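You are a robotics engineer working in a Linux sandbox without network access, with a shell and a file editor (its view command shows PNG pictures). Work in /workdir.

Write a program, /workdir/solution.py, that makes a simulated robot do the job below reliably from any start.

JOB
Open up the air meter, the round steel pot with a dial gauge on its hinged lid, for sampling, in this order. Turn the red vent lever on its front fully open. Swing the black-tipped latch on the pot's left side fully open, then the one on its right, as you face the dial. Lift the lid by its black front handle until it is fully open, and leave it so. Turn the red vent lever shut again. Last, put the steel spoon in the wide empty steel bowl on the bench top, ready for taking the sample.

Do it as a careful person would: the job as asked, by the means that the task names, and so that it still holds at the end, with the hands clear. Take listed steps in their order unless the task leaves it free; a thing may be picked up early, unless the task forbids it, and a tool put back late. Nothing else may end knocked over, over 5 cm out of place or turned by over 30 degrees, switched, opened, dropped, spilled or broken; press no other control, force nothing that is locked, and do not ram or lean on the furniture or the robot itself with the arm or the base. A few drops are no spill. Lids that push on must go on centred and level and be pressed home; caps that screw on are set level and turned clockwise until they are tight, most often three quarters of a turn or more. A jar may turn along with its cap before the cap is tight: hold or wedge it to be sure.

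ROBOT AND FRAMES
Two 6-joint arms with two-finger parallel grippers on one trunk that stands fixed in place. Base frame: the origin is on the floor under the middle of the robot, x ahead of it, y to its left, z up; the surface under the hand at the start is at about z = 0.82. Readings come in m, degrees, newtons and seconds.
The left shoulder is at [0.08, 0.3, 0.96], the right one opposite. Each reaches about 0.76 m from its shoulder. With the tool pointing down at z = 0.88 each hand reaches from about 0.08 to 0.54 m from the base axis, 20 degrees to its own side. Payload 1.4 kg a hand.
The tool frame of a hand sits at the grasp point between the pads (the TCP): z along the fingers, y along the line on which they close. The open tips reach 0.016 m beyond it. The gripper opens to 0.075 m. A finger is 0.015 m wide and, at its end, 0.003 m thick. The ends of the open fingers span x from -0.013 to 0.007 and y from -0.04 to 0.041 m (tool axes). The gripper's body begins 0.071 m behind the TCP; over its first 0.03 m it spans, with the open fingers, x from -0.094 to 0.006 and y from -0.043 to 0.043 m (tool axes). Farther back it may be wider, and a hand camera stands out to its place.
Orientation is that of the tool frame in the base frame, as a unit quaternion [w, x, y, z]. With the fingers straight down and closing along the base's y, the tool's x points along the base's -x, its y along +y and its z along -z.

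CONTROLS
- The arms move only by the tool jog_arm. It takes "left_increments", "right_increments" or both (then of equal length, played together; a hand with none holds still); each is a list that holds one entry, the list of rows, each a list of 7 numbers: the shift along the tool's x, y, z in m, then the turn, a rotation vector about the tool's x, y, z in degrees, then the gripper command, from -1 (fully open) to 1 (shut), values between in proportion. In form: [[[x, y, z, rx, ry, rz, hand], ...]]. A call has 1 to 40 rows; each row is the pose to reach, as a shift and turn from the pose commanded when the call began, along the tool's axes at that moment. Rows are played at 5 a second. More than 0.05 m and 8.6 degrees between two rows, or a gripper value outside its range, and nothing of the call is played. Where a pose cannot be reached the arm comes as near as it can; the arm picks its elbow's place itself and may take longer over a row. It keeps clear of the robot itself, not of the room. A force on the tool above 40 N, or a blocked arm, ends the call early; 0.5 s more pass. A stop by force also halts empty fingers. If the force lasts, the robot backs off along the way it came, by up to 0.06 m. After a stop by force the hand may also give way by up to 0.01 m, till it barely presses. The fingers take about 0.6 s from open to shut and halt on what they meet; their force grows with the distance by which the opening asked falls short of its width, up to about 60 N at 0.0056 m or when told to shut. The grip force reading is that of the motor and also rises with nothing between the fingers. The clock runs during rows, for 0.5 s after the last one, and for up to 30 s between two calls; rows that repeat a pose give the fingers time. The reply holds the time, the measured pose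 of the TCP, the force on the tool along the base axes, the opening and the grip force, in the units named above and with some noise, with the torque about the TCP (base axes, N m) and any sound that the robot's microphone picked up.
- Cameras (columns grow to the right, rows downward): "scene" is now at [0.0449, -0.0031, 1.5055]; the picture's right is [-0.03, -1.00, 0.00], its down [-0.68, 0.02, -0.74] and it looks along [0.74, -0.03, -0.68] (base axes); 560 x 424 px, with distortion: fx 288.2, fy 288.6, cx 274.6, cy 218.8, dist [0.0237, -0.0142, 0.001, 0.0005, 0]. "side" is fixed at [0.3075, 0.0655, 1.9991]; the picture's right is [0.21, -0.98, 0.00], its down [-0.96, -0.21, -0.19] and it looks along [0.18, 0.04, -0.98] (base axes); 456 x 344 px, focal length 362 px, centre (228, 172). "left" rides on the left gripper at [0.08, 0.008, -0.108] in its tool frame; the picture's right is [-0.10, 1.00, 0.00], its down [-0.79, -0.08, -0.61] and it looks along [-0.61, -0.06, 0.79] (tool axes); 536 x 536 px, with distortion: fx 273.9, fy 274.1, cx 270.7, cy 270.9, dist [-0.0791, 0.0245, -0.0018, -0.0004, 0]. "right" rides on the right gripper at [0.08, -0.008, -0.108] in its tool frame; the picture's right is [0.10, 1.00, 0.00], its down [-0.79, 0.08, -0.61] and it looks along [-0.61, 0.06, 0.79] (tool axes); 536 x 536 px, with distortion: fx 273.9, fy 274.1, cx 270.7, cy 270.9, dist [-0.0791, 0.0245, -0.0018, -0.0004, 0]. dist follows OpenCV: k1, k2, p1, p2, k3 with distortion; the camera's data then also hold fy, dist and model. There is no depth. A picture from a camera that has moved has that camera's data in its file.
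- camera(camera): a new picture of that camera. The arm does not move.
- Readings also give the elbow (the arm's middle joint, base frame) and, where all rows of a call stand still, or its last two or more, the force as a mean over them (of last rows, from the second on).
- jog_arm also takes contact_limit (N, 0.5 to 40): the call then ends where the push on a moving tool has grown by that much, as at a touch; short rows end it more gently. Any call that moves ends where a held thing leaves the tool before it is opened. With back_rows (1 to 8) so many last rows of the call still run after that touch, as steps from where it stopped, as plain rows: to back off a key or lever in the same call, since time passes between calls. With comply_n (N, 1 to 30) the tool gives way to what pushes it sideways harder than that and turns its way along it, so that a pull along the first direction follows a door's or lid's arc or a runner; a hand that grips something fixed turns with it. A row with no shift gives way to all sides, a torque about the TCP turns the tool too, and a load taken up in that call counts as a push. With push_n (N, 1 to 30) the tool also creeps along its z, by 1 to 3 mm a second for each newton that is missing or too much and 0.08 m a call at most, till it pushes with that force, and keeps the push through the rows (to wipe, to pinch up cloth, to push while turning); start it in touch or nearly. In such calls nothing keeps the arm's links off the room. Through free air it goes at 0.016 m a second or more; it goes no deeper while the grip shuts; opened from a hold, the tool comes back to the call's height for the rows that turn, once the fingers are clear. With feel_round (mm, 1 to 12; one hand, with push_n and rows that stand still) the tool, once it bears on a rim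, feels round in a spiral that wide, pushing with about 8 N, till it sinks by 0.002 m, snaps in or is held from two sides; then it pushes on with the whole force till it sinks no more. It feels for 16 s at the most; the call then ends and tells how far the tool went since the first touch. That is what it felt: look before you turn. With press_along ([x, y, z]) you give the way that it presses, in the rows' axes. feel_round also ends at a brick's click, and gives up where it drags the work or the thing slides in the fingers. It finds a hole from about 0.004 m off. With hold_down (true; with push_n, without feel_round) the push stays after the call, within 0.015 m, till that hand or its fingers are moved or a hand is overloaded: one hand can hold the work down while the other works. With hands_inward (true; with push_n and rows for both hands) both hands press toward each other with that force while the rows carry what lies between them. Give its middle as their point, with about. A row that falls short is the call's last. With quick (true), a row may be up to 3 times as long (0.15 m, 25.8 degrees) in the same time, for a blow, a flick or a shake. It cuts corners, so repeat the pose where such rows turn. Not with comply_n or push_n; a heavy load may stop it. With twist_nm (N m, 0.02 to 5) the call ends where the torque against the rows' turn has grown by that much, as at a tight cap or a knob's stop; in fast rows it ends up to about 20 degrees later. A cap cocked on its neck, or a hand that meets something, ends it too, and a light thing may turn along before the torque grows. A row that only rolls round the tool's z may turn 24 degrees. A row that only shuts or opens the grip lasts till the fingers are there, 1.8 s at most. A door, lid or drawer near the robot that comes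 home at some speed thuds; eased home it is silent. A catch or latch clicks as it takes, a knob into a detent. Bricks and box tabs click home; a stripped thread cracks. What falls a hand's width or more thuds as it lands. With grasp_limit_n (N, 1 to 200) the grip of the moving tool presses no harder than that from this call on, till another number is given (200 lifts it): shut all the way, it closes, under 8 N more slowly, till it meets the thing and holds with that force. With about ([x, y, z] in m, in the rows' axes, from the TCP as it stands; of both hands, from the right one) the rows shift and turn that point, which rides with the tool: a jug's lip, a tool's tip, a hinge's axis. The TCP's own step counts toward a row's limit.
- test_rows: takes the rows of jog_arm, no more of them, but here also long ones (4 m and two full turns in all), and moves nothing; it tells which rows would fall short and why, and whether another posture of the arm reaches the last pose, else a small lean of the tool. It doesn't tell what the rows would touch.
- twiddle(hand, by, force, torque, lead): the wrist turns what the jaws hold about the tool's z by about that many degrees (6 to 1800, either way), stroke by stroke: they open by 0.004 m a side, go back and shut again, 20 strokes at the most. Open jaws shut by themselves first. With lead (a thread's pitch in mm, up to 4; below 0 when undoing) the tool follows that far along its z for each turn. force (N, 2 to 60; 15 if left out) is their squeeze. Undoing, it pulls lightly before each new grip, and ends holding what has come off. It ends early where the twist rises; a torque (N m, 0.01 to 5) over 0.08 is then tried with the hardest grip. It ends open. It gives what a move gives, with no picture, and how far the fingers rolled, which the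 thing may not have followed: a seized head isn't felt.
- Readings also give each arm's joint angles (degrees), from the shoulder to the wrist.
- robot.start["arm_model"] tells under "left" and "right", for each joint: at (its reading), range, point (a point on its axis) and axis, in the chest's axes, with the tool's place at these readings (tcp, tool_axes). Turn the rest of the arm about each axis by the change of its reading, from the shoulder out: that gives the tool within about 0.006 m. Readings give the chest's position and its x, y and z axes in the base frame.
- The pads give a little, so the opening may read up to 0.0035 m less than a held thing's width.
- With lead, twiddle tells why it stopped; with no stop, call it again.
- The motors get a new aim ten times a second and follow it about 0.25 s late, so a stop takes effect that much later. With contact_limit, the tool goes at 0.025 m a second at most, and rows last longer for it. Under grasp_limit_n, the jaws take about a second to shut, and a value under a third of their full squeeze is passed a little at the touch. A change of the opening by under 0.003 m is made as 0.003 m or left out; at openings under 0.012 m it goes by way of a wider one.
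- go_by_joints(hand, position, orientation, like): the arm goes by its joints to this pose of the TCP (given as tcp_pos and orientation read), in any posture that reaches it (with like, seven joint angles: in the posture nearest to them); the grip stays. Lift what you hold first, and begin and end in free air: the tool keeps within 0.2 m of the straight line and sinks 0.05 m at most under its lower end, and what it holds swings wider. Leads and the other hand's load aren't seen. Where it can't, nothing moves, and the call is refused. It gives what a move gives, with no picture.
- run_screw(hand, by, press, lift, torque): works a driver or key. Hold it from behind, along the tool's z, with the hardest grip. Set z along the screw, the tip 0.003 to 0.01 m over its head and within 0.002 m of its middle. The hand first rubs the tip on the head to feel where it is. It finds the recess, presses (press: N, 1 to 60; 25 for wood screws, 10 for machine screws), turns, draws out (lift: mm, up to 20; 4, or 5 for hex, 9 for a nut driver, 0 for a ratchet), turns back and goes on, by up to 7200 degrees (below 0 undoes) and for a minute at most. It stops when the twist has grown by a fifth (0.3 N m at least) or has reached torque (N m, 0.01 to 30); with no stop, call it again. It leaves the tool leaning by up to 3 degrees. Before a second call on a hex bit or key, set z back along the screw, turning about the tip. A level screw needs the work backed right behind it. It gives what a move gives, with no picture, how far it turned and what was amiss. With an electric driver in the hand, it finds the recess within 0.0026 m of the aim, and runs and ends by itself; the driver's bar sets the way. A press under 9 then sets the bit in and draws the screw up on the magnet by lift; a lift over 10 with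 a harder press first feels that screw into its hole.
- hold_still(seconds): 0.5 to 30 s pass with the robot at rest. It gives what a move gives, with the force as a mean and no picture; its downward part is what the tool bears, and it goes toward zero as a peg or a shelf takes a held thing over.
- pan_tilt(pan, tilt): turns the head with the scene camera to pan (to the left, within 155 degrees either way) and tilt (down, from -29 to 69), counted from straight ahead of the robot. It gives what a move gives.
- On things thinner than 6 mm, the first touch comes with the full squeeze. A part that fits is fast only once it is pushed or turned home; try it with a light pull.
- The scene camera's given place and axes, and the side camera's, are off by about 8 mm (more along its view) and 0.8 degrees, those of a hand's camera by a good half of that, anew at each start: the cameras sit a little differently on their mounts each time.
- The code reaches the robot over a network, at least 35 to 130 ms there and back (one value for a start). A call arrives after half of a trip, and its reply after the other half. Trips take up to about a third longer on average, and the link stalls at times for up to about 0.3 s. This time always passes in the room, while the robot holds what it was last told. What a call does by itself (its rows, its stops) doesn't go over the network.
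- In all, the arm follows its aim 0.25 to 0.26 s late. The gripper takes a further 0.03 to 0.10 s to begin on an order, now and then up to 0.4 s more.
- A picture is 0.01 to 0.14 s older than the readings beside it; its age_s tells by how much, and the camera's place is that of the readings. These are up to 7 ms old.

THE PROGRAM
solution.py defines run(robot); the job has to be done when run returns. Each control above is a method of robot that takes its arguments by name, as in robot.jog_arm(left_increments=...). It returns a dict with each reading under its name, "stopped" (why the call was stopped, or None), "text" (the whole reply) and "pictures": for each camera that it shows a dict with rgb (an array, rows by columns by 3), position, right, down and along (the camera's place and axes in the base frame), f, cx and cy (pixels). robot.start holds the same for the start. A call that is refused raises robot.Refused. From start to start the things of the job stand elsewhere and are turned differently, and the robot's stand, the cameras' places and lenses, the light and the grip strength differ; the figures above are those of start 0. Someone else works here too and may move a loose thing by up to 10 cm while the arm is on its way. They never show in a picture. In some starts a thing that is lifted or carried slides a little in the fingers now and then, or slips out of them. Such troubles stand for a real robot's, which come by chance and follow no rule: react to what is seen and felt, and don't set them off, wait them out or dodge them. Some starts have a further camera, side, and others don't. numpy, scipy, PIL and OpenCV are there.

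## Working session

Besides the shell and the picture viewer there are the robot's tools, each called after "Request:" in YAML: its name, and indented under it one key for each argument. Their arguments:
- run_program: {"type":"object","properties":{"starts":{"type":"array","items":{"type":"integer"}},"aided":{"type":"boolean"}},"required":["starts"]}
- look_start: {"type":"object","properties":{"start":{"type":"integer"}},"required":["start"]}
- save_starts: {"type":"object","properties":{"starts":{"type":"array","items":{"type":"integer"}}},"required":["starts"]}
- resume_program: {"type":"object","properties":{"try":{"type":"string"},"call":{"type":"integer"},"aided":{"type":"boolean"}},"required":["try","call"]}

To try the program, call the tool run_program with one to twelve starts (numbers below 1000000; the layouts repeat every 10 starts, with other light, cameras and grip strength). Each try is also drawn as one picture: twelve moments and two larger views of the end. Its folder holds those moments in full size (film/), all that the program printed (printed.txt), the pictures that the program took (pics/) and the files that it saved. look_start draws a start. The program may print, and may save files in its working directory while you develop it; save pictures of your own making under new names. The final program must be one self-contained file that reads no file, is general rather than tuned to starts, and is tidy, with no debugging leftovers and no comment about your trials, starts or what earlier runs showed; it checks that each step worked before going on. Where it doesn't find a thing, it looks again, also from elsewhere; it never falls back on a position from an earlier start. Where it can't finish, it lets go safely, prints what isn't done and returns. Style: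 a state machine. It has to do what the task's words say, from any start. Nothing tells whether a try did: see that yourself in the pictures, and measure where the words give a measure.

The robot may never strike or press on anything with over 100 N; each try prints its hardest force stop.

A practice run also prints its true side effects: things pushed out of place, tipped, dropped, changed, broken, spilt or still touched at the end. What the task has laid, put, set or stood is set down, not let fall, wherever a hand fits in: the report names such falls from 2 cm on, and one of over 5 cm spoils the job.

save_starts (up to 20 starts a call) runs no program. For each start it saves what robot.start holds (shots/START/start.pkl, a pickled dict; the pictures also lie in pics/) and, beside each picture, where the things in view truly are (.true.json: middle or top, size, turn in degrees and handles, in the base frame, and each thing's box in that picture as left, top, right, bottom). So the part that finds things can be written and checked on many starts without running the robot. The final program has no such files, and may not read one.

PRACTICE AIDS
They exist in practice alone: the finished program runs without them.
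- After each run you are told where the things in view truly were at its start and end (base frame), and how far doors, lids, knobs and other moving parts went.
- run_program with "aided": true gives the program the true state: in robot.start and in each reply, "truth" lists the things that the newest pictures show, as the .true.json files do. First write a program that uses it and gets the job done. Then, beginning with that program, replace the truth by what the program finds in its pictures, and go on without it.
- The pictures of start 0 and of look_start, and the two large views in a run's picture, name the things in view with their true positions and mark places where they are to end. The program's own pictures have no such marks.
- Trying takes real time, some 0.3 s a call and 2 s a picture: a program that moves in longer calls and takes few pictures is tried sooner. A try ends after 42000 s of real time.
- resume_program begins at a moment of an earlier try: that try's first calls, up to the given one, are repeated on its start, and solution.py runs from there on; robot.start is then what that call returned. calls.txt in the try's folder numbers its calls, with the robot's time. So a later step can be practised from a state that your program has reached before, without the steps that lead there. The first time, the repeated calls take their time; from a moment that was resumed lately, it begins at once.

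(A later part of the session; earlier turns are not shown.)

View /workdir/tmp/m.png

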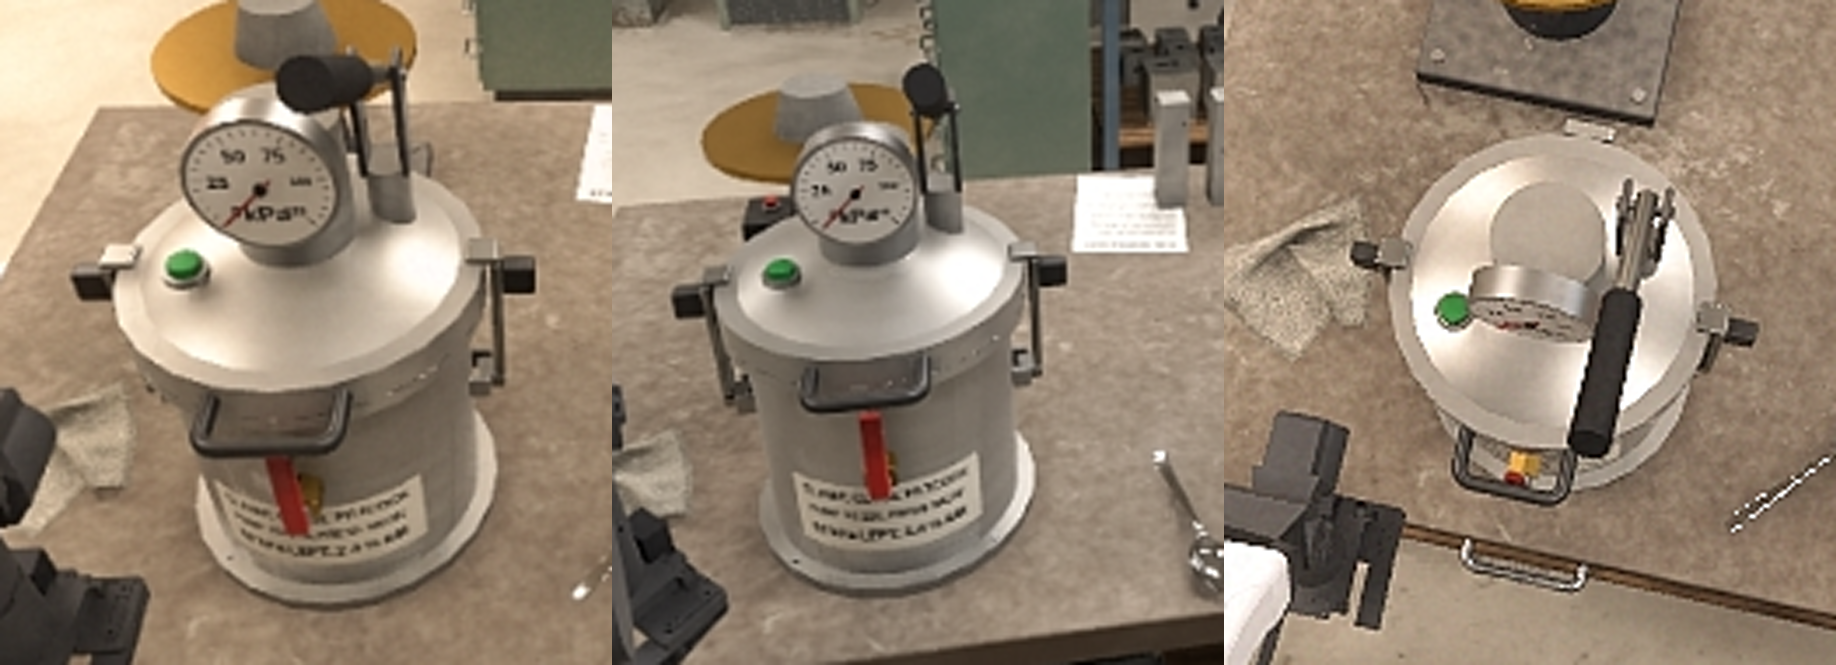

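View /workdir/tmp/m2.png

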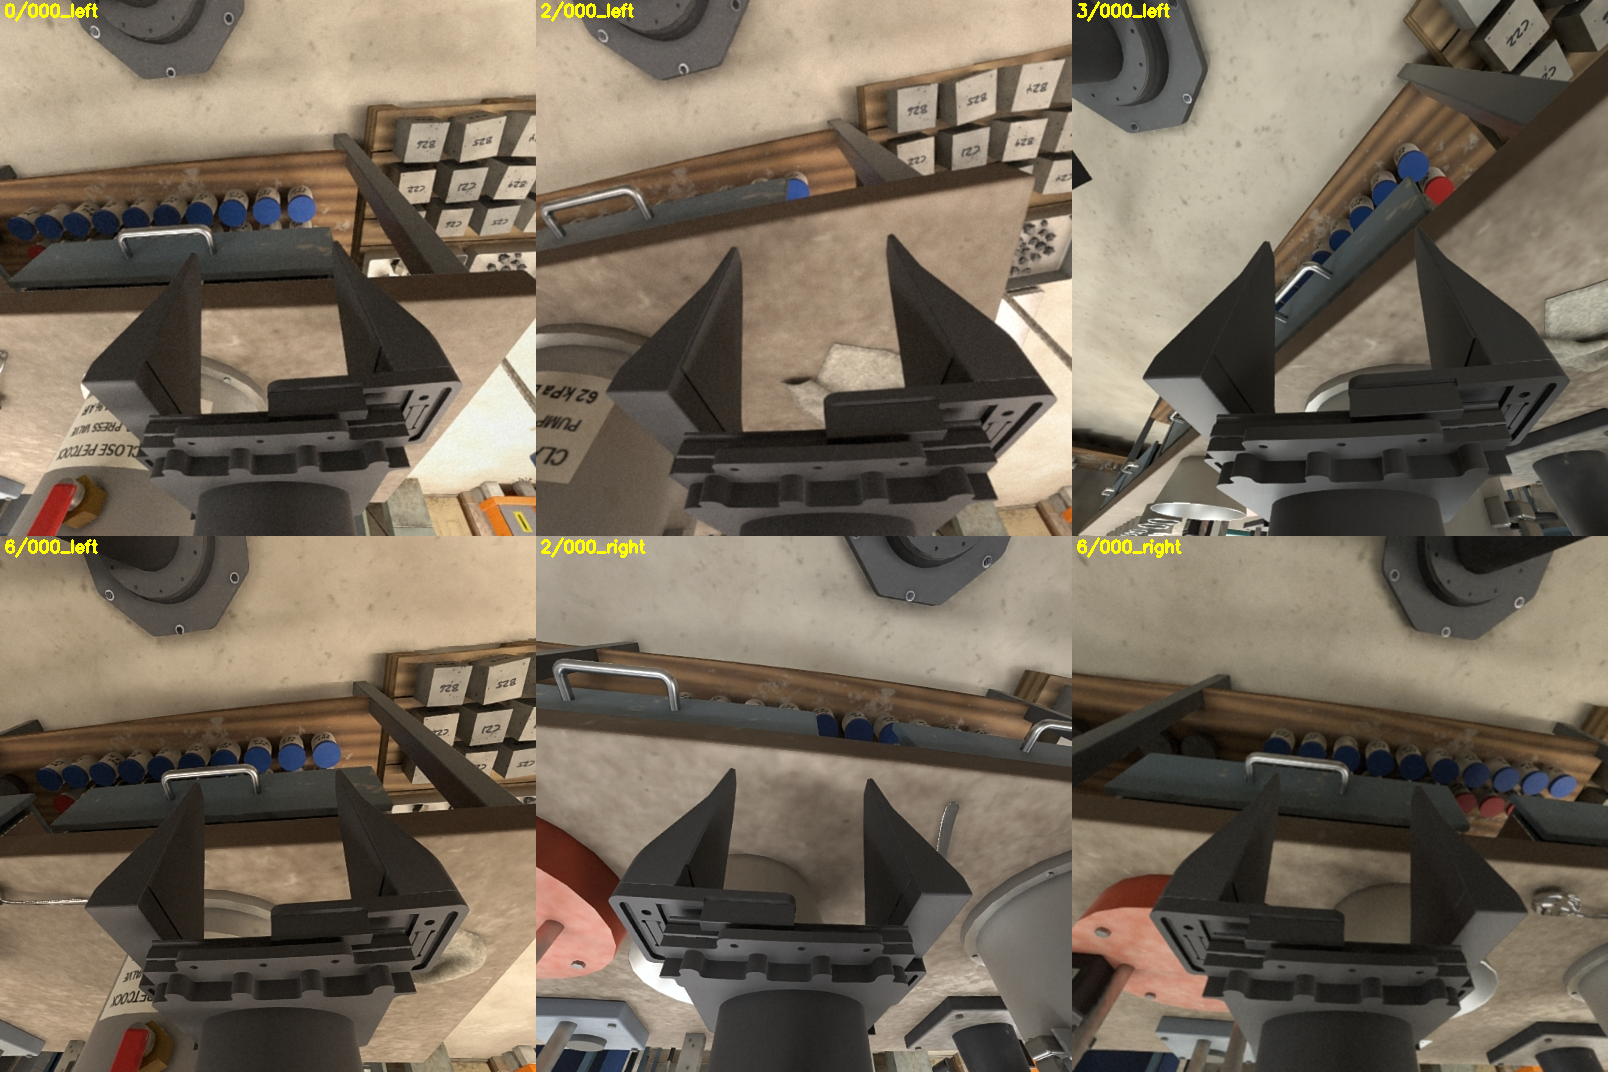

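```bash
cd /workdir; cat > dev/k0.py <<'E'
import pickle, numpy as np
from scipy.spatial.transform import Rotation as Ro
np.set_printoptions(precision=4,suppress=True,linewidth=200)
for s in [0,1,3,5]:
  d=pickle.load(open(f'shots/{s}/start.pkl','rb'))
  for h in ['left','right']:
    m=d['arm_model'][h]
    q=np.array([0,0,0,90,0,90,0.])
    P=np.array(m['point']);A=np.array(m['axis']);t=np.array(m['tcp']);T=np.array(m['tool_axes'])
    for i in range(7):
        if i==2: continue
        R=Ro.from_rotvec(A[i]/np.linalg.norm(A[i])*np.radians(q[i]-m['at'][i])).as_matrix()
        o=P[i].copy()
        P[i+1:]=(P[i+1:]-o)@R.T+o; A[i+1:]=A[i+1:]@R.T; t=R@(t-o)+o; T=R@T
    print(s,h,m['at']);print(np.c_[P,A][[0,1,3,4,5,6]].ravel() if s else np.c_[P,A]);print(t,T.ravel())
E
python3 dev/k0.py
```

```text
0 left [0.02, 7.84, 0.0, 118.34, 53.51, 89.63, -0.29]
[[ 0.06    0.3    -0.0409  0.      0.     -1.    ]
 [ 0.08    0.3     0.     -0.      1.      0.    ]
 [ 0.08    0.3     0.      0.      0.      0.    ]
 [ 0.08    0.3     0.264  -0.      1.      0.    ]
 [ 0.325   0.3     0.324  -0.      1.      0.    ]
 [ 0.399   0.3     0.3635  0.0001  0.      1.    ]
 [ 0.4343  0.3     0.324  -1.     -0.      0.0001]]
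[0.5653 0.3    0.28  ] [-0.0107  0.      1.     -0.      1.      0.0001 -1.     -0.0001 -0.0107]
0 right [0.3, 26.79, 0.0, 93.4, 59.88, 89.62, -0.26]
[[ 0.06   -0.3    -0.0409  0.      0.      1.    ]
 [ 0.08   -0.3     0.      0.      1.      0.    ]
 [ 0.08   -0.3     0.      0.      0.      0.    ]
 [ 0.08   -0.2999  0.264   0.      1.     -0.    ]
 [ 0.325  -0.3     0.324   0.      1.     -0.    ]
 [ 0.3989 -0.3     0.3635  0.     -0.     -1.    ]
 [ 0.4343 -0.3     0.324   1.      0.      0.0001]]
[ 0.5652 -0.3     0.28  ] [ 0.0024 -0.      1.     -0.0001  1.      0.     -1.     -0.0002  0.0024]
1 left [0.23, 7.42, 0.0, 117.42, 55.8, 89.61, -0.28]
[ 0.06    0.3    -0.0409  0.      0.     -1.      0.08    0.3     0.      0.0001  1.      0.      0.08    0.3     0.264   0.0001  1.     -0.      0.325   0.3     0.3241  0.0001  1.      0.
  0.3991  0.3     0.3635  0.     -0.      1.      0.4343  0.3     0.324  -1.      0.      0.0001]
[0.5653 0.3    0.28  ] [ 0.0224 -0.0001  0.9997  0.0001  1.      0.0001 -0.9998  0.0001  0.0224]
1 right [0.29, 8.0, 0.0, 118.38, 53.66, 90.3, -0.28]
[ 0.06   -0.3    -0.0409  0.      0.      1.      0.08   -0.3     0.     -0.      1.      0.      0.08   -0.3     0.264  -0.      1.      0.      0.325  -0.3     0.324  -0.      1.     -0.
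  0.399  -0.3     0.3635 -0.0001 -0.     -1.      0.4343 -0.3     0.324   1.      0.0001 -0.    ]
[ 0.5653 -0.2999  0.28  ] [ 0.0014 -0.0001  1.     -0.      1.      0.0001 -1.     -0.      0.0015]
3 left [-62.04, 23.24, 0.0, 97.04, 58.83, 89.71, -61.87]
[ 0.06    0.3    -0.0409  0.      0.     -1.      0.08    0.3     0.     -0.0001  1.      0.      0.08    0.3     0.264  -0.0001  1.     -0.      0.3251  0.3     0.3239 -0.0001  1.     -0.
  0.399   0.3001  0.3634  0.     -0.      1.      0.4343  0.3001  0.3239 -1.     -0.0001  0.0001]
[0.5653 0.3001 0.28  ] [-0.0235 -0.0001  0.9998  0.0002  1.      0.0002 -0.9997  0.0003 -0.0235]
3 right [0.26, 26.79, 0.0, 93.4, 59.85, 90.29, -0.2]
[ 0.06   -0.3    -0.0409  0.      0.      1.      0.08   -0.3     0.     -0.0001  1.      0.      0.08   -0.2999  0.264  -0.0001  1.     -0.      0.325  -0.2999  0.324  -0.0001  1.     -0.
  0.399  -0.3     0.3635 -0.0001 -0.     -1.      0.4343 -0.3     0.324   1.      0.0001 -0.0001]
[ 0.5653 -0.2999  0.28  ] [ 0.0015 -0.0001  1.     -0.      1.      0.0001 -1.     -0.      0.0015]
5 left [0.36, 26.63, 0.0, 93.18, 60.1, 89.67, -0.32]
[ 0.06    0.3    -0.0409  0.      0.     -1.      0.08    0.3     0.     -0.0001  1.      0.      0.08    0.3     0.264  -0.0001  1.      0.      0.325   0.3     0.324  -0.0001  1.      0.
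  0.399   0.3     0.3635  0.0001  0.      1.      0.4343  0.3     0.324  -1.     -0.0001  0.    ]
[0.5653 0.3    0.28  ] [-0.0031 -0.      1.     -0.      1.      0.0001 -1.      0.     -0.003 ]
5 right [0.32, 7.92, 0.0, 118.28, 53.35, 89.96, -0.29]
[ 0.06   -0.3    -0.0409  0.      0.      1.      0.08   -0.3     0.     -0.      1.      0.      0.08   -0.3     0.264  -0.      1.     -0.      0.325  -0.3     0.324  -0.      1.     -0.
  0.399  -0.3     0.3635  0.      0.     -1.      0.4343 -0.3     0.324   1.     -0.      0.    ]
[ 0.5653 -0.3     0.28  ] [-0.0158 -0.0001  0.9999 -0.      1.      0.     -0.9999 -0.     -0.0158]
```

```bash
cd /workdir; cat > dev/kin.py <<'E'
import numpy as np
from scipy.spatial.transform import Rotation as Rot
np.set_printoptions(precision=4,suppress=True,linewidth=200)
BASE={'left':np.array([0.06,0.3,0.96]),'right':np.array([0.06,-0.3,0.96])}
UPPER=0.264; FORE=np.hypot(0.245,0.06); FORE_ANG=np.arctan2(0.06,0.245); WRIST=0.074
TCP_OFF=np.array([0.044,0,0.1663])
LO=np.radians([-148,-88,2,-88,-88,-118]); HI=np.radians([148,118,175,88,88,118])
def rx(d): return Rot.from_euler('x',d,degrees=True).as_matrix()
def ry(d): return Rot.from_euler('y',d,degrees=True).as_matrix()
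def rz(d): return Rot.from_euler('z',d,degrees=True).as_matrix()
def aim(yaw,pitch,roll=0):
    return rz(yaw)@ry(90+pitch)@rz(roll)
def fk(hand,q):
    y,a,b,c,w,r=np.degrees(q)
    Z=rz(y); S=BASE[hand]+Z@[0.02,0,0]
    E=S+Z@ry(a)@[0,0,UPPER]
    W4=E+Z@ry(a+b-90)@[0.245,0,0.06]
    R4=Z@ry(a+b-90+c)
    W5=W4+R4@[WRIST,0,0]
    R=R4@rz(w)@ry(90)@rz(r)
    return W5+R@TCP_OFF,R,(S,E,W4,W5)
def ik(hand,p,R):
    W5=p-R@TCP_OFF-BASE[hand]
    y=np.arctan2(W5[1],W5[0]); Z=rz(np.degrees(y))
    L=Z.T@R; z=L[:,2]
    w=np.arcsin(np.clip(z[1],-1,1)); pit=np.arctan2(-z[2],z[0])
    M=(ry(np.degrees(pit))@rz(np.degrees(w))@ry(90)).T@L
    r=np.arctan2(M[1,0],M[0,0])
    u=np.hypot(W5[0],W5[1])-0.02-WRIST*np.cos(pit); v=W5[2]+WRIST*np.sin(pit)
    d=np.hypot(u,v)
    cb=(d*d-UPPER**2-FORE**2)/(2*UPPER*FORE)
    if abs(cb)>1: return None
    e=np.arccos(cb); b=e+FORE_ANG
    a=np.arctan2(u,v)-np.arctan2(FORE*np.sin(e),UPPER+FORE*np.cos(e))
    c=pit-(a+b-np.pi/2)
    return np.array([y,a,b,c,w,r])
def ok(q): return q is not None and np.all(q>LO) and np.all(q<HI)
def to_robot(hand,q):
    y,a,b,c,w,r=np.degrees(q); s=-1 if hand=='left' else 1
    return [float(v) for v in (s*y,a,0,b,c,90-s*w,s*r)]
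def from_robot(hand,j):
    s=-1 if hand=='left' else 1
    return np.radians([s*j[0],j[1],j[3],j[4],s*(90-j[5]),s*j[6]])
def quat(R):
    x,y,z,w=Rot.from_matrix(R).as_quat(); return [float(w),float(x),float(y),float(z)]
def mat(q): return Rot.from_quat([q[1],q[2],q[3],q[0]]).as_matrix()
if __name__=='__main__':
    import pickle
    for s in (0,3):
        d=pickle.load(open(f'shots/{s}/start.pkl','rb'))
        for h in BASE:
            q=from_robot(h,d[h+'_joint angles']); p,R,_=fk(h,q)
            print(p,d[h+'_tcp_pos'],quat(R),d[h+'_orientation'],np.degrees(ik(h,p,R)-q))
    for p,a in [((0.33,0.15,1.05),(0,30,0)),((0.40,0.15,0.99),(0,0,0)),((0.36,0.15,0.99),(0,0,0)),((0.36,0.05,0.99),(0,0,0)),((0.36,0.3,0.99),(0,0,0)),((0.44,0.3,0.99),(0,0,0)),((0.662,0.05,1.342),(0,0,90)),((0.662,0.05,1.342),(-20,-20,90)),((0.662,0.15,1.342),(0,0,90)),((0.662,0.15,1.342),(0,-20,90)),((0.58,0.3,1.05),(0,45,0)),((0.58,0.3,1.05),(0,70,0))]:
        q=ik('left',np.array(p),aim(*a)); print(p,a,None if q is None else np.degrees(q).round(0),ok(q))
E
python3 dev/kin.py
```

```text
[0.3068 0.2991 0.8851] [0.3064, 0.2991, 0.8849] [0.0034997566247082132, 0.002630143593668888, 0.9999843565511427, -0.003481479748865348] [0.003, 0.003, 1.0, -0.003] [ 0. -0. -0.  0.  0. -0.]
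[ 0.3965 -0.2973  0.884 ] [0.3965, -0.2972, 0.884] [-0.0008726591986641465, -0.005232883812572145, 0.9999798351741418, 0.003490650086082332] [-0.001, -0.005, 1.0, 0.004] [-0. -0. -0.  0.  0. -0.]
[0.1905 0.6263 0.8904] [0.1901, 0.626, 0.8901] [0.006413955908073422, -0.0008497823146713821, 0.9999581354315815, 0.006470426865495007] [0.006, -0.002, 1.0, 0.005] [-0. -0.  0.  0.  0. -0.]
[ 0.397  -0.2993  0.884 ] [0.397, -0.2995, 0.8839] [2.284627748880684e-06, -0.004363294331929931, 0.9999870538093413, -0.002617989890560995] [0.0, -0.004, 1.0, -0.002] [ 0. -0.  0. -0. -0.  0.]
(0.33, 0.15, 1.05) (0, 30, 0) [-45. -26. 125.  31.  38. -27.] True
(0.4, 0.15, 0.99) (0, 0, 0) [-41.  -7. 159. -62.  41.   0.] True
(0.36, 0.15, 0.99) (0, 0, 0) [-48. -15. 165. -60.  48.   0.] True
(0.36, 0.05, 0.99) (0, 0, 0) [-62.   5. 147. -62.  62.   0.] True
(0.36, 0.3, 0.99) (0, 0, 0) [  0. -45. 175. -41.   0.   0.] False
(0.44, 0.3, 0.99) (0, 0, 0) [  0. -11. 162. -61.   0.   0.] True
(0.662, 0.05, 1.342) (0, 0, 90) None False
(0.662, 0.05, 1.342) (-20, -20, 90) [-28.  44.  34.  -8.   8.  93.] True
(0.662, 0.15, 1.342) (0, 0, 90) None False
(0.662, 0.15, 1.342) (0, -20, 90) [-24.  38.  46. -15.  22.  98.] True
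(0.58, 0.3, 1.05) (0, 45, 0) [ 0. 26. 66. 43.  0.  0.] True
(0.58, 0.3, 1.05) (0, 70, 0) None False
```

```bash
cd /workdir; cat > dev/rb.py <<'E'
import pickle
from kin import *
class RB:
    def __init__(s,robot):
        s.r=robot; s.last=robot.start; s.log=[]; s.cmd={}; s.grip={'left':-1,'right':-1}
        for h in BASE: s.cmd[h]=s.pose(h)
    def pose(s,h): return np.array(s.last[h+'_tcp_pos']),mat(s.last[h+'_orientation'])
    def note(s,h,tag):
        p,R=s.pose(h); cp,cR=s.cmd[h]
        print(tag,h,'t',s.last['time'],'p',p,'err mm',((p-cp)*1000).round(1),'rot',np.degrees(Rot.from_matrix(R@cR.T).as_rotvec()).round(1),'F',s.last[h+'_wrist_force'],'gap',s.last[h+'_finger_gap'],'stop',s.last['stopped'],list(s.last['pictures']), s.last.get('sound'))
    def jog(s,h,poses,grip=None,tag='jog',**kw):
        if grip is not None: s.grip[h]=grip
        for i in range(0,len(poses),40):
            p0,R0=s.cmd[h]
            rows=[[*map(float,R0.T@(p-p0)),*map(float,np.degrees(Rot.from_matrix(R0.T@R).as_rotvec())),s.grip[h]] for p,R in poses[i:i+40]]
            s.last=s.r.jog_arm(**{h+'_increments':[rows]},**kw)
            s.cmd[h]=poses[i:i+40][-1]
            s.note(h,tag)
            if s.last['stopped']:
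                print(s.last['text'])
                s.cmd[h]=s.pose(h); return False
        return True
    def line(s,h,p,R=None,step=0.02,**kw):
        p0,R0=s.cmd[h]; p=np.array(p,float)
        if R is None: R=R0
        rv=Rot.from_matrix(R0.T@R).as_rotvec()
        n=int(max(np.linalg.norm(p-p0)/step,np.degrees(np.linalg.norm(rv))/6))+1
        return s.jog(h,[(p0+(p-p0)*k/n,R0@Rot.from_rotvec(rv*k/n).as_matrix()) for k in range(1,n+1)],**kw)
    def jmove(s,h,p,R,**kw):
        q0=ik(h,*s.cmd[h]); q1=ik(h,np.array(p,float),R)
        assert ok(q1),(p,q1 is not None and np.degrees(q1))
        n=2
        while True:
            P=[fk(h,q0+(q1-q0)*k/n)[:2] for k in range(n+1)]
            if all(np.linalg.norm(a[0]-b[0])<0.03 and Rot.from_matrix(a[1].T@b[1]).magnitude()<0.12 for a,b in zip(P,P[1:])): break
            n+=1
        return s.jog(h,P[1:],**kw)
    def go(s,h,p,R):
        q=ik(h,np.array(p,float),R); assert ok(q),q
        s.last=s.r.go_by_joints(hand=h,position=[float(v) for v in p],orientation=quat(R),like=to_robot(h,q))
        s.cmd[h]=(np.array(p,float),R); s.note(h,'go')
    def cam(s,c,tag=''):
        d=s.r.camera(camera=c); s.log.append((c,tag,d,{k:v for k,v in s.last.items() if k not in('pictures',)}))
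        if 'truth' in d:
            print('   truth',c,tag,{t['name'].split('meter ')[-1]:t.get('now',t['centre']) for t in d['truth'] if 'meter' in t['name'] or 'spoon' in t['name'] or 'bowl' in t['name']})
        return d
    def save(s): pickle.dump(s.log,open('log.pkl','wb'))
E
cat > solution.py <<'E'
import sys
sys.path.insert(0,'/workdir/dev')
from rb import *
def run(robot):
    b=RB(robot)
    try:
        print(type(robot.start.get('truth')), str(robot.start.get('truth'))[:600])
        b.line('left',[0.30,0.3,1.0]); print(b.last['text']); print(b.last.keys())
        b.go('left',[0.33,0.3,1.05],aim(0,45)); print(b.last['text'])
        d=b.cam('left'); print(d['text'],d.keys())
        for p,a in [((0.33,0.15,1.05),(0,30,0)),((0.37,0.15,0.99),(0,0,0)),((0.37,0.15,1.05),(0,10,80)),((0.37,0.17,1.15),(0,50,0)),((0.45,0.32,1.15),(-20,50,0)),((0.5,0.33,1.08),(0,30,0)),((0.52,0.36,1.05),(-40,20,0)),((0.56,0.38,1.15),(-60,35,0)),((0.4,0.42,1.15),(0,30,0))]:
            b.jmove('left',p,aim(*a)); b.cam('left')
        b.line('right',[0.36,-0.3,1.0])
        for p,a in [((0.4,-0.25,1.1),(30,45,0)),((0.45,-0.07,1.08),(35,30,0)),((0.53,-0.07,1.15),(65,35,0)),((0.48,-0.1,0.98),(20,75,0)),((0.46,-0.29,1.03),(0,70,0)),((0.3,-0.5,1.1),(-40,45,0))]:
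            b.jmove('right',p,aim(*a)); b.cam('right')
        for pt in [(0,45),(15,40),(30,55),(-20,55),(-15,30),(35,25)]:
            d=robot.pan_tilt(pan=pt[0],tilt=pt[1]); print(d['head pan, tilt'],list(d['pictures']),d['time']); b.cam('scene')
    finally: b.save()
E
cd dev; python3 -c "
from kin import *
for h,L in [('left',[((0.33,0.3,1.05),(0,45,0)),((0.33,0.15,1.05),(0,30,0)),((0.37,0.15,0.99),(0,0,0)),((0.37,0.15,1.05),(0,10,80)),((0.37,0.17,1.15),(0,50,0)),((0.45,0.32,1.15),(-20,50,0)),((0.5,0.33,1.08),(0,30,0)),((0.52,0.36,1.05),(-40,20,0)),((0.56,0.38,1.15),(-60,35,0)),((0.4,0.42,1.15),(0,30,0))]),('right',[((0.4,-0.25,1.1),(30,45,0)),((0.45,-0.07,1.08),(35,30,0)),((0.53,-0.07,1.15),(65,35,0)),((0.48,-0.1,0.98),(20,75,0)),((0.46,-0.29,1.03),(0,70,0)),((0.3,-0.5,1.1),(-40,45,0))])]:
  for p,a in L:
    q=ik(h,np.array(p),aim(*a)); print(p,a,None if q is None else np.degrees(q).round(0),ok(q))
"
```

```text
(0.33, 0.3, 1.05) (0, 45, 0) [  0. -30. 120.  46.   0.   0.] True
(0.33, 0.15, 1.05) (0, 30, 0) [-45. -26. 125.  31.  38. -27.] True
(0.37, 0.15, 0.99) (0, 0, 0) [-46. -13. 163. -60.  46.   0.] True
(0.37, 0.15, 1.05) (0, 10, 80) [-53. -17. 145. -22.  52.  67.] True
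(0.37, 0.17, 1.15) (0, 50, 0) [-29.  -1.  70.  74.  18. -23.] True
(0.45, 0.32, 1.15) (-20, 50, 0) [  8.  12.  56.  75. -18.  22.] True
(0.5, 0.33, 1.08) (0, 30, 0) [  5.  -4. 104.  20.  -5.   3.] True
(0.52, 0.36, 1.05) (-40, 20, 0) [ 23.  12.  97.  20. -57.  34.] True
(0.56, 0.38, 1.15) (-60, 35, 0) None False
(0.4, 0.42, 1.15) (0, 30, 0) [ 29. -14.  96.  42. -25.  15.] True
(0.4, -0.25, 1.1) (30, 45, 0) [  1.  -9.  93.  54.  20. -21.] True
(0.45, -0.07, 1.08) (35, 30, 0) [ 29.  -1. 101.  20.   5.  -3.] True
(0.53, -0.07, 1.15) (65, 35, 0) None False
(0.48, -0.1, 0.98) (20, 75, 0) [25. 44. 42. 79. -1.  5.] True
(0.46, -0.29, 1.03) (0, 70, 0) [ 1. 21. 68. 71. -1.  1.] True
(0.3, -0.5, 1.1) (-40, 45, 0) [-40. -18. 101.  52.  -0.   0.] True
```

```bash
cd /workdir; sed -i 's/((0.56,0.38,1.15),(-60,35,0))/((0.56,0.38,1.13),(-45,30,0))/; s/((0.53,-0.07,1.15),(65,35,0))/((0.53,-0.07,1.12),(65,25,0))/' solution.py; cd dev; python3 -c "
from kin import *
print(np.degrees(ik('left',np.array((0.56,0.38,1.13)),aim(-45,30))),np.degrees(ik('right',np.array((0.53,-0.07,1.12)),aim(65,25))))"
```

```text
AttributeError: 'NoneType' object has no attribute 'degrees'

The above exception was the direct cause of the following exception:

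Traceback (most recent call last):
  File "<string>", line 3, in <module>
    print(np.degrees(ik('left',np.array((0.56,0.38,1.13)),aim(-45,30))),np.degrees(ik('right',np.array((0.53,-0.07,1.12)),aim(65,25))))
          ~~~~~~~~~~^^^^^^^^^^^^^^^^^^^^^^^^^^^^^^^^^^^^^^^^^^^^^^^^^^^
TypeError: loop of ufunc does not support argument 0 of type NoneType which has no callable degrees method
```

Request:
run_program:
  starts: [0]
  aided: true

```text
start 0: the program crashed; ended at 21 s after 17 calls; force stops 0; side effects: none; picture: runs/002_start0/film.png
truly, at the start (base frame, m): air content meter petcock middle [0.437, 0.15, 0.983], turned to 0.0 degrees (shut 0.0, open 90.0); air content meter left clamp middle [0.58, 0.284, 1.016], turned to 0.0 degrees (shut 0.0, open 60.0); air content meter right clamp middle [0.58, 0.016, 1.016], turned to 0.0 degrees (shut 0.0, open 60.0); air content meter lid middle [0.577, 0.148, 1.082], turned to -0.0 degrees (shut 0.0, open 80.0); sampling spoon middle [0.528, -0.1, 0.829], turned -44.0 degrees; weighing bowl middle [0.546, -0.292, 0.86], turned 170.0 degrees; island south second drawer middle [0.537, -0.4, 0.673], slid to 0.0 (shut 0.0, open 0.26); air content meter main valve button middle [0.54, 0.215, 1.095], slid to -0.0 (shut 0.0, open 0.004); rag middle [0.614, 0.41, 0.826], its own corners [[0.607, 0.46, 0.821], [0.527, 0.397, 0.821], [0.576, 0.335, 0.821], [0.706, 0.376, 0.821]], 68% lying open; porous stone middle [0.497, 0.13, 0.655], turned -131.0 degrees; porous stone middle [0.544, 0.207, 0.655], turned -23.0 degrees; island south first drawer middle [0.537, 0.15, 0.673], slid to 0.0 (shut 0.0, open 0.26); air content meter gauge needle middle [0.522, 0.155, 1.16], turned to -0.0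 degrees (shut 0.0, open 270.0)
truly, at the end (base frame, m): air content meter petcock middle [0.437, 0.15, 0.983], turned to 0.0 degrees (shut 0.0, open 90.0); air content meter left clamp middle [0.58, 0.284, 1.016], turned to 0.0 degrees (shut 0.0, open 60.0); air content meter right clamp middle [0.58, 0.016, 1.016], turned to 0.0 degrees (shut 0.0, open 60.0); air content meter lid middle [0.577, 0.148, 1.082], turned to -0.0 degrees (shut 0.0, open 80.0); sampling spoon middle [0.528, -0.1, 0.829], turned -44.0 degrees; weighing bowl middle [0.546, -0.292, 0.86], turned 170.0 degrees; air content meter main valve button middle [0.54, 0.215, 1.095], slid to -0.0 (shut 0.0, open 0.004); air content meter gauge needle middle [0.522, 0.155, 1.16], turned to -0.0 degrees (shut 0.0, open 270.0); rag middle [0.614, 0.41, 0.826], its own corners [[0.607, 0.46, 0.821], [0.527, 0.397, 0.821], [0.576, 0.335, 0.821], [0.706, 0.376, 0.821]], 68% lying open; island south second drawer middle [0.537, -0.4, 0.673], slid to 0.0 (shut 0.0, open 0.26); air content meter pump lever middle [0.499, 0.09, 1.249], turned to -28.0 degrees (shut -28.0, open 0.0); island south first drawer middle [0.537, 0.15, 0.673], slid to 0.0 (shut 0.0, open 0.26)
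truly, parts that move: air content meter petcock turns from 0 (shut) to 90 (open) degrees: 0 at the start, 0 to 0 on the way, 0 at the end; air content meter left clamp turns from 0 (shut) to 60 (open) degrees: 0 at the start, 0 to 0 on the way, 0 at the end; air content meter right clamp turns from 0 (shut) to 60 (open) degrees: 0 at the start, 0 to 0 on the way, 0 at the end; air content meter lid turns from 0 (shut) to 80 (open) degrees: -0 at the start, -0 to -0 on the way, -0 at the end; island south second drawer slides from 0 (shut) to 260 (open) mm: 0 at the start, 0 to 0 on the way, 0 at the end; air content meter main valve button slides from 0 (shut) to 4 (open) mm: -0 at the start, -0 to -0 on the way, -0 at the end; island south first drawer slides from 0 (shut) to 260 (open) mm: 0 at the start, 0 to 0 on the way, 0 at the end; air content meter gauge needle turns from 0 (shut) to 270 (open) degrees: -0 at the start, -0 to -0 on the way, -0 at the end
[0.528, -0.1, 0.829], 'weighing bowl': [0.546, -0.292, 0.86], 'main valve button': -0.0, 'gauge needle': -0.0, 'pump lever': -28.0}
jog left t 10.3 p [0.369  0.1508 1.0452] err mm [-1.   0.8 -4.8] rot [0.2 0.3 0.1] F [0.0, 2.2, -0.9] gap 0.0751 stop None [] None
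   truth left  {'petcock': 0.0, 'left clamp': 0.0, 'right clamp': 0.0, 'lid': -0.0, 'sampling spoon': [0.528, -0.1, 0.829], 'weighing bowl': [0.546, -0.292, 0.86], 'main valve button': -0.0, 'gauge needle': -0.0, 'pump lever': -28.0}
jog left t 14.5 p [0.3694 0.1701 1.1496] err mm [-0.6  0.1 -0.4] rot [ 0.4 -0.2 -0.1] F [-3.2, 0.9, -6.3] gap 0.0751 stop None [] None
   truth left  {'petcock': 0.0, 'left clamp': 0.0, 'right clamp': 0.0, 'lid': -0.0, 'sampling spoon': [0.528, -0.1, 0.829], 'weighing bowl': [0.546, -0.292, 0.86], 'gauge needle': -0.0, 'pump lever': -28.0, 'main valve button': -0.0}
jog left t 16.7 p [0.4487 0.3213 1.1507] err mm [-1.3  1.3  0.7] rot [-0.1 -0.2  0.3] F [-0.7, -1.6, -1.7] gap 0.0751 stop None [] None
   truth left  {'petcock': 0.0, 'left clamp': 0.0, 'right clamp': 0.0, 'lid': -0.0, 'sampling spoon': [0.528, -0.1, 0.829], 'weighing bowl': [0.546, -0.292, 0.86], 'main valve button': -0.0, 'gauge needle': -0.0, 'pump lever': -28.0}
jog left t 18.5 p [0.5004 0.3316 1.0794] err mm [ 0.4  1.6 -0.6] rot [ 0.1  0.7 -0.2] F [5.6, -0.1, 3.7] gap 0.0751 stop None [] None
   truth left  {'petcock': 0.0, 'left clamp': 0.0, 'right clamp': 0.0, 'lid': -0.0, 'sampling spoon': [0.528, -0.1, 0.829], 'weighing bowl': [0.546, -0.292, 0.86], 'main valve button': -0.0, 'gauge needle': -0.0, 'pump lever': -28.0}
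jog left t 20.7 p [0.5187 0.3582 1.0508] err mm [-1.3 -1.8  0.8] rot [0.1 0.2 0.2] F [-1.4, -1.0, 1.0] gap 0.0751 stop None [] None
   truth left  {'petcock': 0.0, 'left clamp': 0.0, 'right clamp': 0.0, 'lid': -0.0, 'sampling spoon': [0.528, -0.1, 0.829], 'weighing bowl': [0.546, -0.292, 0.86], 'main valve button': -0.0, 'gauge needle': -0.0, 'pump lever': -28.0}
Traceback (most recent call last):
  File "solution.py", line 12, in run
    b.jmove('left',p,aim(*a)); b.cam('left')
    ~~~~~~~^^^^^^^^^^^^^^^^^^
  File "/workdir/dev/rb.py", line 31, in jmove
    assert ok(q1),(p,q1 is not None and np.degrees(q1))
           ~~^^^^
AssertionError: ((0.56, 0.38, 1.13), False)
```

```bash
cd /workdir; ls runs/002_start0 runs/002_start0/pics; head -c 4500 runs/002_start0/printed.txt; cat runs/002_start0/calls.txt | cut -c1-200 | head -20; cd dev; python3 -c "
from kin import *
for p,a in [((0.56,0.38,1.13),(-30,30,0)),((0.56,0.40,1.11),(-45,15,0))]: print(ik('left',np.array(p),aim(*a)))
print(ik('right',np.array((0.53,-0.07,1.12)),aim(65,25)))"
```

```text
runs/002_start0:
calls.txt
film
film.png
log.pkl
pics
printed.txt
solution.py

runs/002_start0/pics:
000_left.json
000_left.png
000_right.json
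000_right.png
000_scene.json
000_scene.png
000_side.json
000_side.png
003_left.json
003_left.png
006_left.json
006_left.png
008_left.json
008_left.png
011_left.json
011_left.png
013_left.json
013_left.png
016_left.json
016_left.png
018_left.json
018_left.png
020_left.json
020_left.png
<class 'list'> [{'name': 'air content meter petcock', 'centre': [0.437, 0.15, 0.983], 'handles': [[0.436, 0.15, 1.005]], 'moves': 'turns', 'axis': [1.0, 0.0, 0.0], 'pivot': [0.47, 0.15, 0.955], 'now': 0.0, 'shut_open': [0.0, 90.0]}, {'name': 'air content meter left clamp', 'centre': [0.58, 0.284, 1.016], 'handles': [[0.58, 0.3, 1.048]], 'moves': 'turns', 'axis': [-1.0, 0.0, 0.0], 'pivot': [0.58, 0.268, 0.95], 'now': 0.0, 'shut_open': [0.0, 60.0]}, {'name': 'air content meter right clamp', 'centre': [0.58, 0.016, 1.016], 'handles': [[0.58, 0.0, 1.048]], 'moves': 'turns', 'axis': [1.0, 0.0, 0.0], 'pivot': [0.5
jog left t 1.8 p [0.2991 0.2997 0.9958] err mm [-0.9 -0.3 -4.2] rot [-0.1  0.8  0.1] F [-0.8, -0.4, -3.9] gap 0.0751 stop None [] None
time: 1.8
left_tcp_pos: [0.2991, 0.2997, 0.9958]
left_orientation: [-0.004, 0.002, 1.0, -0.004]
left_wrist_force: [-0.8, -0.4, -3.9]
left_moment: [0.0, -0.08, 0.04]
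left_finger_gap: 0.0751
left_grip_force: 0.3
left_joint angles: [-0.1, 2.7, 0.0, 98.3, 79.3, 89.6, -0.4]
left_elbow: [0.0933, 0.3001, 1.224]
right_tcp_pos: [0.3965, -0.297, 0.884]
right_orientation: [-0.001, -0.005, 1.0, 0.004]
right_wrist_force: [-0.8, 0.1, -0.7]
right_moment: [0.02, -0.06, 0.0]
right_finger_gap: 0.0751
right_grip_force: 0.0
right_joint angles: [0.3, 26.8, 0.0, 93.4, 59.9, 89.6, -0.3]
right_elbow: [0.199, -0.2989, 1.196]
left joints allow a turn about the tool's z of: [120.0, -120.0]
chest position: [-0.0001, -0.0, 0.9599]
chest axes: [[1.0, 0.0, 0.0], [0.0, 1.0, 0.0], [0.0, 0.0, 1.0]]
head pan, tilt: [-2.0, 42.5]
dict_keys(['stopped', 'text', 'time', 'left_tcp_pos', 'left_orientation', 'left_wrist_force', 'left_moment', 'left_finger_gap', 'left_grip_force', 'left_joint angles', 'left_elbow', 'right_tcp_pos', 'right_orientation', 'right_wrist_force', 'right_moment', 'right_finger_gap', 'right_grip_force', 'right_joint angles', 'right_elbow', "left joints allow a turn about the tool's z of", 'chest position', 'chest axes', 'head pan, tilt', 'truth', 'pictures'])
go left t 3.0 p [0.3304 0.2996 1.0501] err mm [ 0.4 -0.4  0.1] rot [ 0.2  0.4 -0.2] F [2.1, -0.7, 4.0] gap 0.0751 stop None [] None
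time: 3.0
left_tcp_pos: [0.3304, 0.2996, 1.0501]
left_orientation: [0.379, 0.002, 0.925, 0.001]
left_wrist_force: [2.1, -0.7, 4.0]
left_moment: [-0.03, 0.12, 0.01]
left_finger_gap: 0.0751
left_grip_force: 0.1
left_joint angles: [0.1, -29.8, 0.0, 119.1, 46.2, 90.0, -0.2]
left_elbow: [-0.0511, 0.3002, 1.1889]
right_tcp_pos: [0.3965, -0.297, 0.884]
right_orientation: [-0.001, -0.005, 1.0, 0.004]
right_wrist_force: [0.2, 0.2, 0.4]
right_moment: [0.02, -0.01, 0.02]
right_finger_gap: 0.0751
right_grip_force: 0.1
right_joint angles: [0.3, 26.8, 0.0, 93.4, 59.9, 89.6, -0.3]
right_elbow: [0.199, -0.2989, 1.196]
chest position: [-0.0001, -0.0, 0.9599]
chest axes: [[1.0, 0.0, 0.0], [0.0, 1.0, 0.0], [0.0, 0.0, 1.0]]
head pan, tilt: [-2.0, 42.5]
   truth left  {'petcock': 0.0, 'left clamp': 0.0, 'right clamp': 0.0, 'lid': -0.0, 'sampling spoon': [0.528, -0.1, 0.829], 'weighing bowl': [0.546, -0.292, 0.86], 'main valve button': -0.0, 'gauge needle': -0.0, 'pump lever': -28.0}
taken dict_keys(['stopped', 'text', 'taken', 'truth', 'pictures'])
jog left t 5.0 p [0.3296 0.1525 1.0511] err mm [-0.4  2.5  1.1] rot [0.4 0.3 0.1] F [-0.7, 3.2, -1.8] gap 0.0751 stop None [] None
   truth left  {'petcock': 0.0, 'left clamp': 0.0, 'right clamp': 0.0, 'lid': -0.0, 'sampling spoon': [0.528, -0.1, 0.829], 'weighing bowl': [0.546, -0.292, 0.86], 'gauge needle': -0.0, 'main valve button': -0.0, 'pump lever': -28.0}
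jog left t 7.0 p [0.3706 0.1488 0.9926] err mm [ 0.6 -1.2  2.6] rot [-0.6 -0.2 -0.2] F [1.6, 2.0, 4.4] gap 0.0751 stop None [] None
   truth left  {'petcock': 0.0, 'left clamp': 0.0, 'right clamp': 0.0, 'lid': -0.0, 'sampling spoon': [0.528, -0.1, 0.829], 'weighing bowl': [0.546, -0.292, 0.86], 'main valve button': -0.0, 'gauge needle': -0.0, 'pump lever': -28.0}
jog left t 10.3 p [0.369  0.1508 1.0452] err mm [-1.   0.8 -4.8] rot [0.2 0.3 0.1] F [0.0, 2.2, -0.9] gap 0.0751 stop None [] None
   truth left  {'petcock': 0.0, 'left clamp': 0.0, 'right clamp': 0.0, 'lid': -0.0, 'sampling spoon': [0.528, -0.1, 0.829], 'weighing bowl': [0.546, -0.292, 0.86], 'main valve button': -0.0, 'gauge needle': -0.0, 'pump lever': -28.0}
jog left t 14.5 p [0.3694 0.1701 1.1496] err mm [-0.6  0.1 -0.4] rot [ 0.4 -0.2 -0.1] F [-3.2, 0.9, -6.3] gap 0.0751 stop None [] None
   truth left  {'petcock': 0.0, 'left clamp': 0.0, 'right clamp': 0.0, 'lid': -0.1 1.8 s jog_arm
2 3.0 s go_by_joints
3 3.2 s camera
4 5.0 s jog_arm
5 5.2 s camera
6 7.0 s jog_arm
7 7.2 s camera
8 10.3 s jog_arm
9 10.4 s camera
10 14.5 s jog_arm
11 14.7 s camera
12 16.7 s jog_arm
13 16.9 s camera
14 18.5 s jog_arm
15 18.7 s camera
16 20.7 s jog_arm
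17 20.9 s camera
[ 0.3434  0.4414  0.954   0.9039 -0.7212  0.5324]
[ 0.4803  0.4827  1.1248  0.6917 -1.1715  0.688 ]
[ 0.2602  0.4177  1.1023  0.6793  0.7687 -0.4679]
```

```bash
cd /workdir; sed -i 's/((0.56,0.38,1.13),(-45,30,0))/((0.56,0.40,1.11),(-45,15,0))/' solution.py; python3 - <<'E'
s=open('/workdir/dev/rb.py').read()
s=s.replace("if 'truth' in d:","if 'truth' in d and tag:")
open('/workdir/dev/rb.py','w').write(s)
s=open('/workdir/solution.py').read()
s=s.replace("; print(b.last['text']); print(b.last.keys())","").replace("; print(b.last['text'])","")
open('/workdir/solution.py','w').write(s)
E
```

```text
(no output)
```

Request:
run_program:
  starts: [0]
  aided: true

```text
start 0: the program ran to its end; ended at 52 s after 46 calls; force stops 0; side effects: none; picture: runs/003_start0/film.png
truly, at the start (base frame, m): air content meter petcock middle [0.437, 0.15, 0.983], turned to 0.0 degrees (shut 0.0, open 90.0); air content meter left clamp middle [0.58, 0.284, 1.016], turned to 0.0 degrees (shut 0.0, open 60.0); air content meter right clamp middle [0.58, 0.016, 1.016], turned to 0.0 degrees (shut 0.0, open 60.0); air content meter lid middle [0.577, 0.148, 1.082], turned to -0.0 degrees (shut 0.0, open 80.0); sampling spoon middle [0.528, -0.1, 0.829], turned -44.0 degrees; weighing bowl middle [0.546, -0.292, 0.86], turned 170.0 degrees; island south second drawer middle [0.537, -0.4, 0.673], slid to 0.0 (shut 0.0, open 0.26); air content meter main valve button middle [0.54, 0.215, 1.095], slid to -0.0 (shut 0.0, open 0.004); rag middle [0.614, 0.41, 0.826], its own corners [[0.607, 0.46, 0.821], [0.527, 0.397, 0.821], [0.576, 0.335, 0.821], [0.706, 0.376, 0.821]], 68% lying open; porous stone middle [0.497, 0.13, 0.655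], turned -131.0 degrees; porous stone middle [0.544, 0.207, 0.655], turned -23.0 degrees; island south first drawer middle [0.537, 0.15, 0.673], slid to 0.0 (shut 0.0, open 0.26); air content meter gauge needle middle [0.522, 0.155, 1.16], turned to -0.0 degrees (shut 0.0, open 270.0)
truly, at the end (base frame, m): air content meter petcock middle [0.437, 0.15, 0.983], turned to 0.0 degrees (shut 0.0, open 90.0); air content meter left clamp middle [0.58, 0.284, 1.016], turned to 0.0 degrees (shut 0.0, open 60.0); air content meter right clamp middle [0.58, 0.016, 1.016], turned to 0.0 degrees (shut 0.0, open 60.0); air content meter lid middle [0.577, 0.148, 1.082], turned to -0.0 degrees (shut 0.0, open 80.0); sampling spoon middle [0.528, -0.1, 0.829], turned -44.0 degrees; weighing bowl middle [0.546, -0.292, 0.86], turned 170.0 degrees; air content meter main valve button middle [0.54, 0.215, 1.095], slid to -0.0 (shut 0.0, open 0.004); air content meter gauge needle middle [0.522, 0.155, 1.16], turned to -0.0 degrees (shut 0.0, open 270.0); drop-hammer tester hammer middle [0.581, -0.5, 1.305], slid to 0.299 (shut -0.045, open 0.3); air content meter pump lever middle [0.499, 0.09, 1.249], turned to -28.0 degrees (shut -28.0, open 0.0); rag middle [0.614, 0.41, 0.826], its own corners [[0.607, 0.46, 0.821], [0.527, 0.397, 0.821], [0.576, 0.335, 0.821], [0.706, 0.376, 0.821]], 68% lying open; cup of chippings middle [0.53, -0.77, 0.845], turned -90.0 degrees
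truly, parts that move: air content meter petcock turns from 0 (shut) to 90 (open) degrees: 0 at the start, 0 to 0 on the way, 0 at the end; air content meter left clamp turns from 0 (shut) to 60 (open) degrees: 0 at the start, 0 to 0 on the way, 0 at the end; air content meter right clamp turns from 0 (shut) to 60 (open) degrees: 0 at the start, 0 to 0 on the way, 0 at the end; air content meter lid turns from 0 (shut) to 80 (open) degrees: -0 at the start, -0 to -0 on the way, -0 at the end; island south second drawer slides from 0 (shut) to 260 (open) mm: 0 at the start, 0 to 0 on the way, 0 at the end; air content meter main valve button slides from 0 (shut) to 4 (open) mm: -0 at the start, -0 to -0 on the way, -0 at the end; island south first drawer slides from 0 (shut) to 260 (open) mm: 0 at the start, 0 to 0 on the way, 0 at the end; air content meter gauge needle turns from 0 (shut) to 270 (open) degrees: -0 at the start, -0 to -0 on the way, -0 at the end
one [] None
go left t 3.0 p [0.3304 0.2996 1.0501] err mm [ 0.4 -0.4  0.1] rot [ 0.2  0.4 -0.2] F [2.1, -0.7, 4.0] gap 0.0751 stop None [] None
taken dict_keys(['stopped', 'text', 'taken', 'truth', 'pictures'])
jog left t 5.0 p [0.3296 0.1525 1.0511] err mm [-0.4  2.5  1.1] rot [0.4 0.3 0.1] F [-0.7, 3.2, -1.8] gap 0.0751 stop None [] None
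jog left t 7.0 p [0.3706 0.1488 0.9926] err mm [ 0.6 -1.2  2.6] rot [-0.6 -0.2 -0.2] F [1.6, 2.0, 4.4] gap 0.0751 stop None [] None
jog left t 10.3 p [0.369  0.1508 1.0452] err mm [-1.   0.8 -4.8] rot [0.2 0.3 0.1] F [0.0, 2.2, -0.9] gap 0.0751 stop None [] None
jog left t 14.5 p [0.3694 0.1701 1.1496] err mm [-0.6  0.1 -0.4] rot [ 0.4 -0.2 -0.1] F [-3.2, 0.9, -6.3] gap 0.0751 stop None [] None
jog left t 16.7 p [0.4489 0.3208 1.1506] err mm [-1.1  0.8  0.6] rot [ 0.3 -0.2  0.3] F [-5.4, -2.4, -7.5] gap 0.0751 stop None [] None
jog left t 18.5 p [0.4993 0.3314 1.0787] err mm [-0.7  1.4 -1.3] rot [-0.1  0.7 -0.2] F [4.9, 0.6, 2.9] gap 0.0751 stop None [] None
jog left t 20.7 p [0.5195 0.3586 1.0523] err mm [-0.5 -1.4  2.3] rot [ 0.4 -0.2  0.2] F [1.7, 0.7, 2.8] gap 0.0751 stop None [] None
jog left t 22.4 p [0.5594 0.3999 1.1126] err mm [-0.6 -0.1  2.6] rot [ 0.2 -0.1  0.3] F [-8.0, -8.5, -5.3] gap 0.0751 stop None [] None
jog left t 24.8 p [0.4034 0.4185 1.1524] err mm [ 3.4 -1.5  2.4] rot [ 0.2 -0.3 -0.6] F [3.1, -0.6, 1.2] gap 0.0751 stop None [] None
jog right t 27.0 p [ 0.3585 -0.2991  0.9957] err mm [-1.5  0.9 -4.3] rot [-0.1  0.8 -0.1] F [0.3, 1.2, -3.8] gap 0.0751 stop None [] None
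jog right t 29.5 p [ 0.3996 -0.2518  1.0993] err mm [-0.4 -1.8 -0.7] rot [-0.4  0.4 -0.5] F [0.6, -1.6, 1.3] gap 0.0751 stop None [] None
jog right t 31.7 p [ 0.45   -0.0717  1.0854] err mm [-0.  -1.7  5.4] rot [ 0.  -0.3  0.3] F [-0.3, -0.9, 2.7] gap 0.0751 stop None [] None
jog right t 33.4 p [ 0.5281 -0.0691  1.1222] err mm [-1.9  0.9  2.2] rot [-0.1 -0.2 -0.3] F [0.9, 1.6, 0.5] gap 0.0751 stop None [] None
jog right t 36.5 p [ 0.4811 -0.0997  0.9834] err mm [1.1 0.3 3.4] rot [ 0.2 -0.5 -0. ] F [3.9, 1.4, 1.1] gap 0.0751 stop None [] None
jog right t 39.0 p [ 0.4613 -0.288   1.0278] err mm [ 1.3  2.  -2.2] rot [-0.3  0.7 -0.1] F [6.1, 1.6, 2.0] gap 0.0751 stop None [] None
jog right t 42.0 p [ 0.3004 -0.4988  1.099 ] err mm [ 0.4  1.2 -1. ] rot [-0.   0.2 -0. ] F [2.3, -1.3, 4.0] gap 0.0751 stop None [] None
[0.0, 44.9] [] 43.3
[15.0, 40.1] [] 44.8
[29.9, 55.0] [] 46.2
[-19.9, 55.0] [] 48.1
[-15.0, 30.1] [] 49.6
[35.0, 25.0] [] 51.5
```

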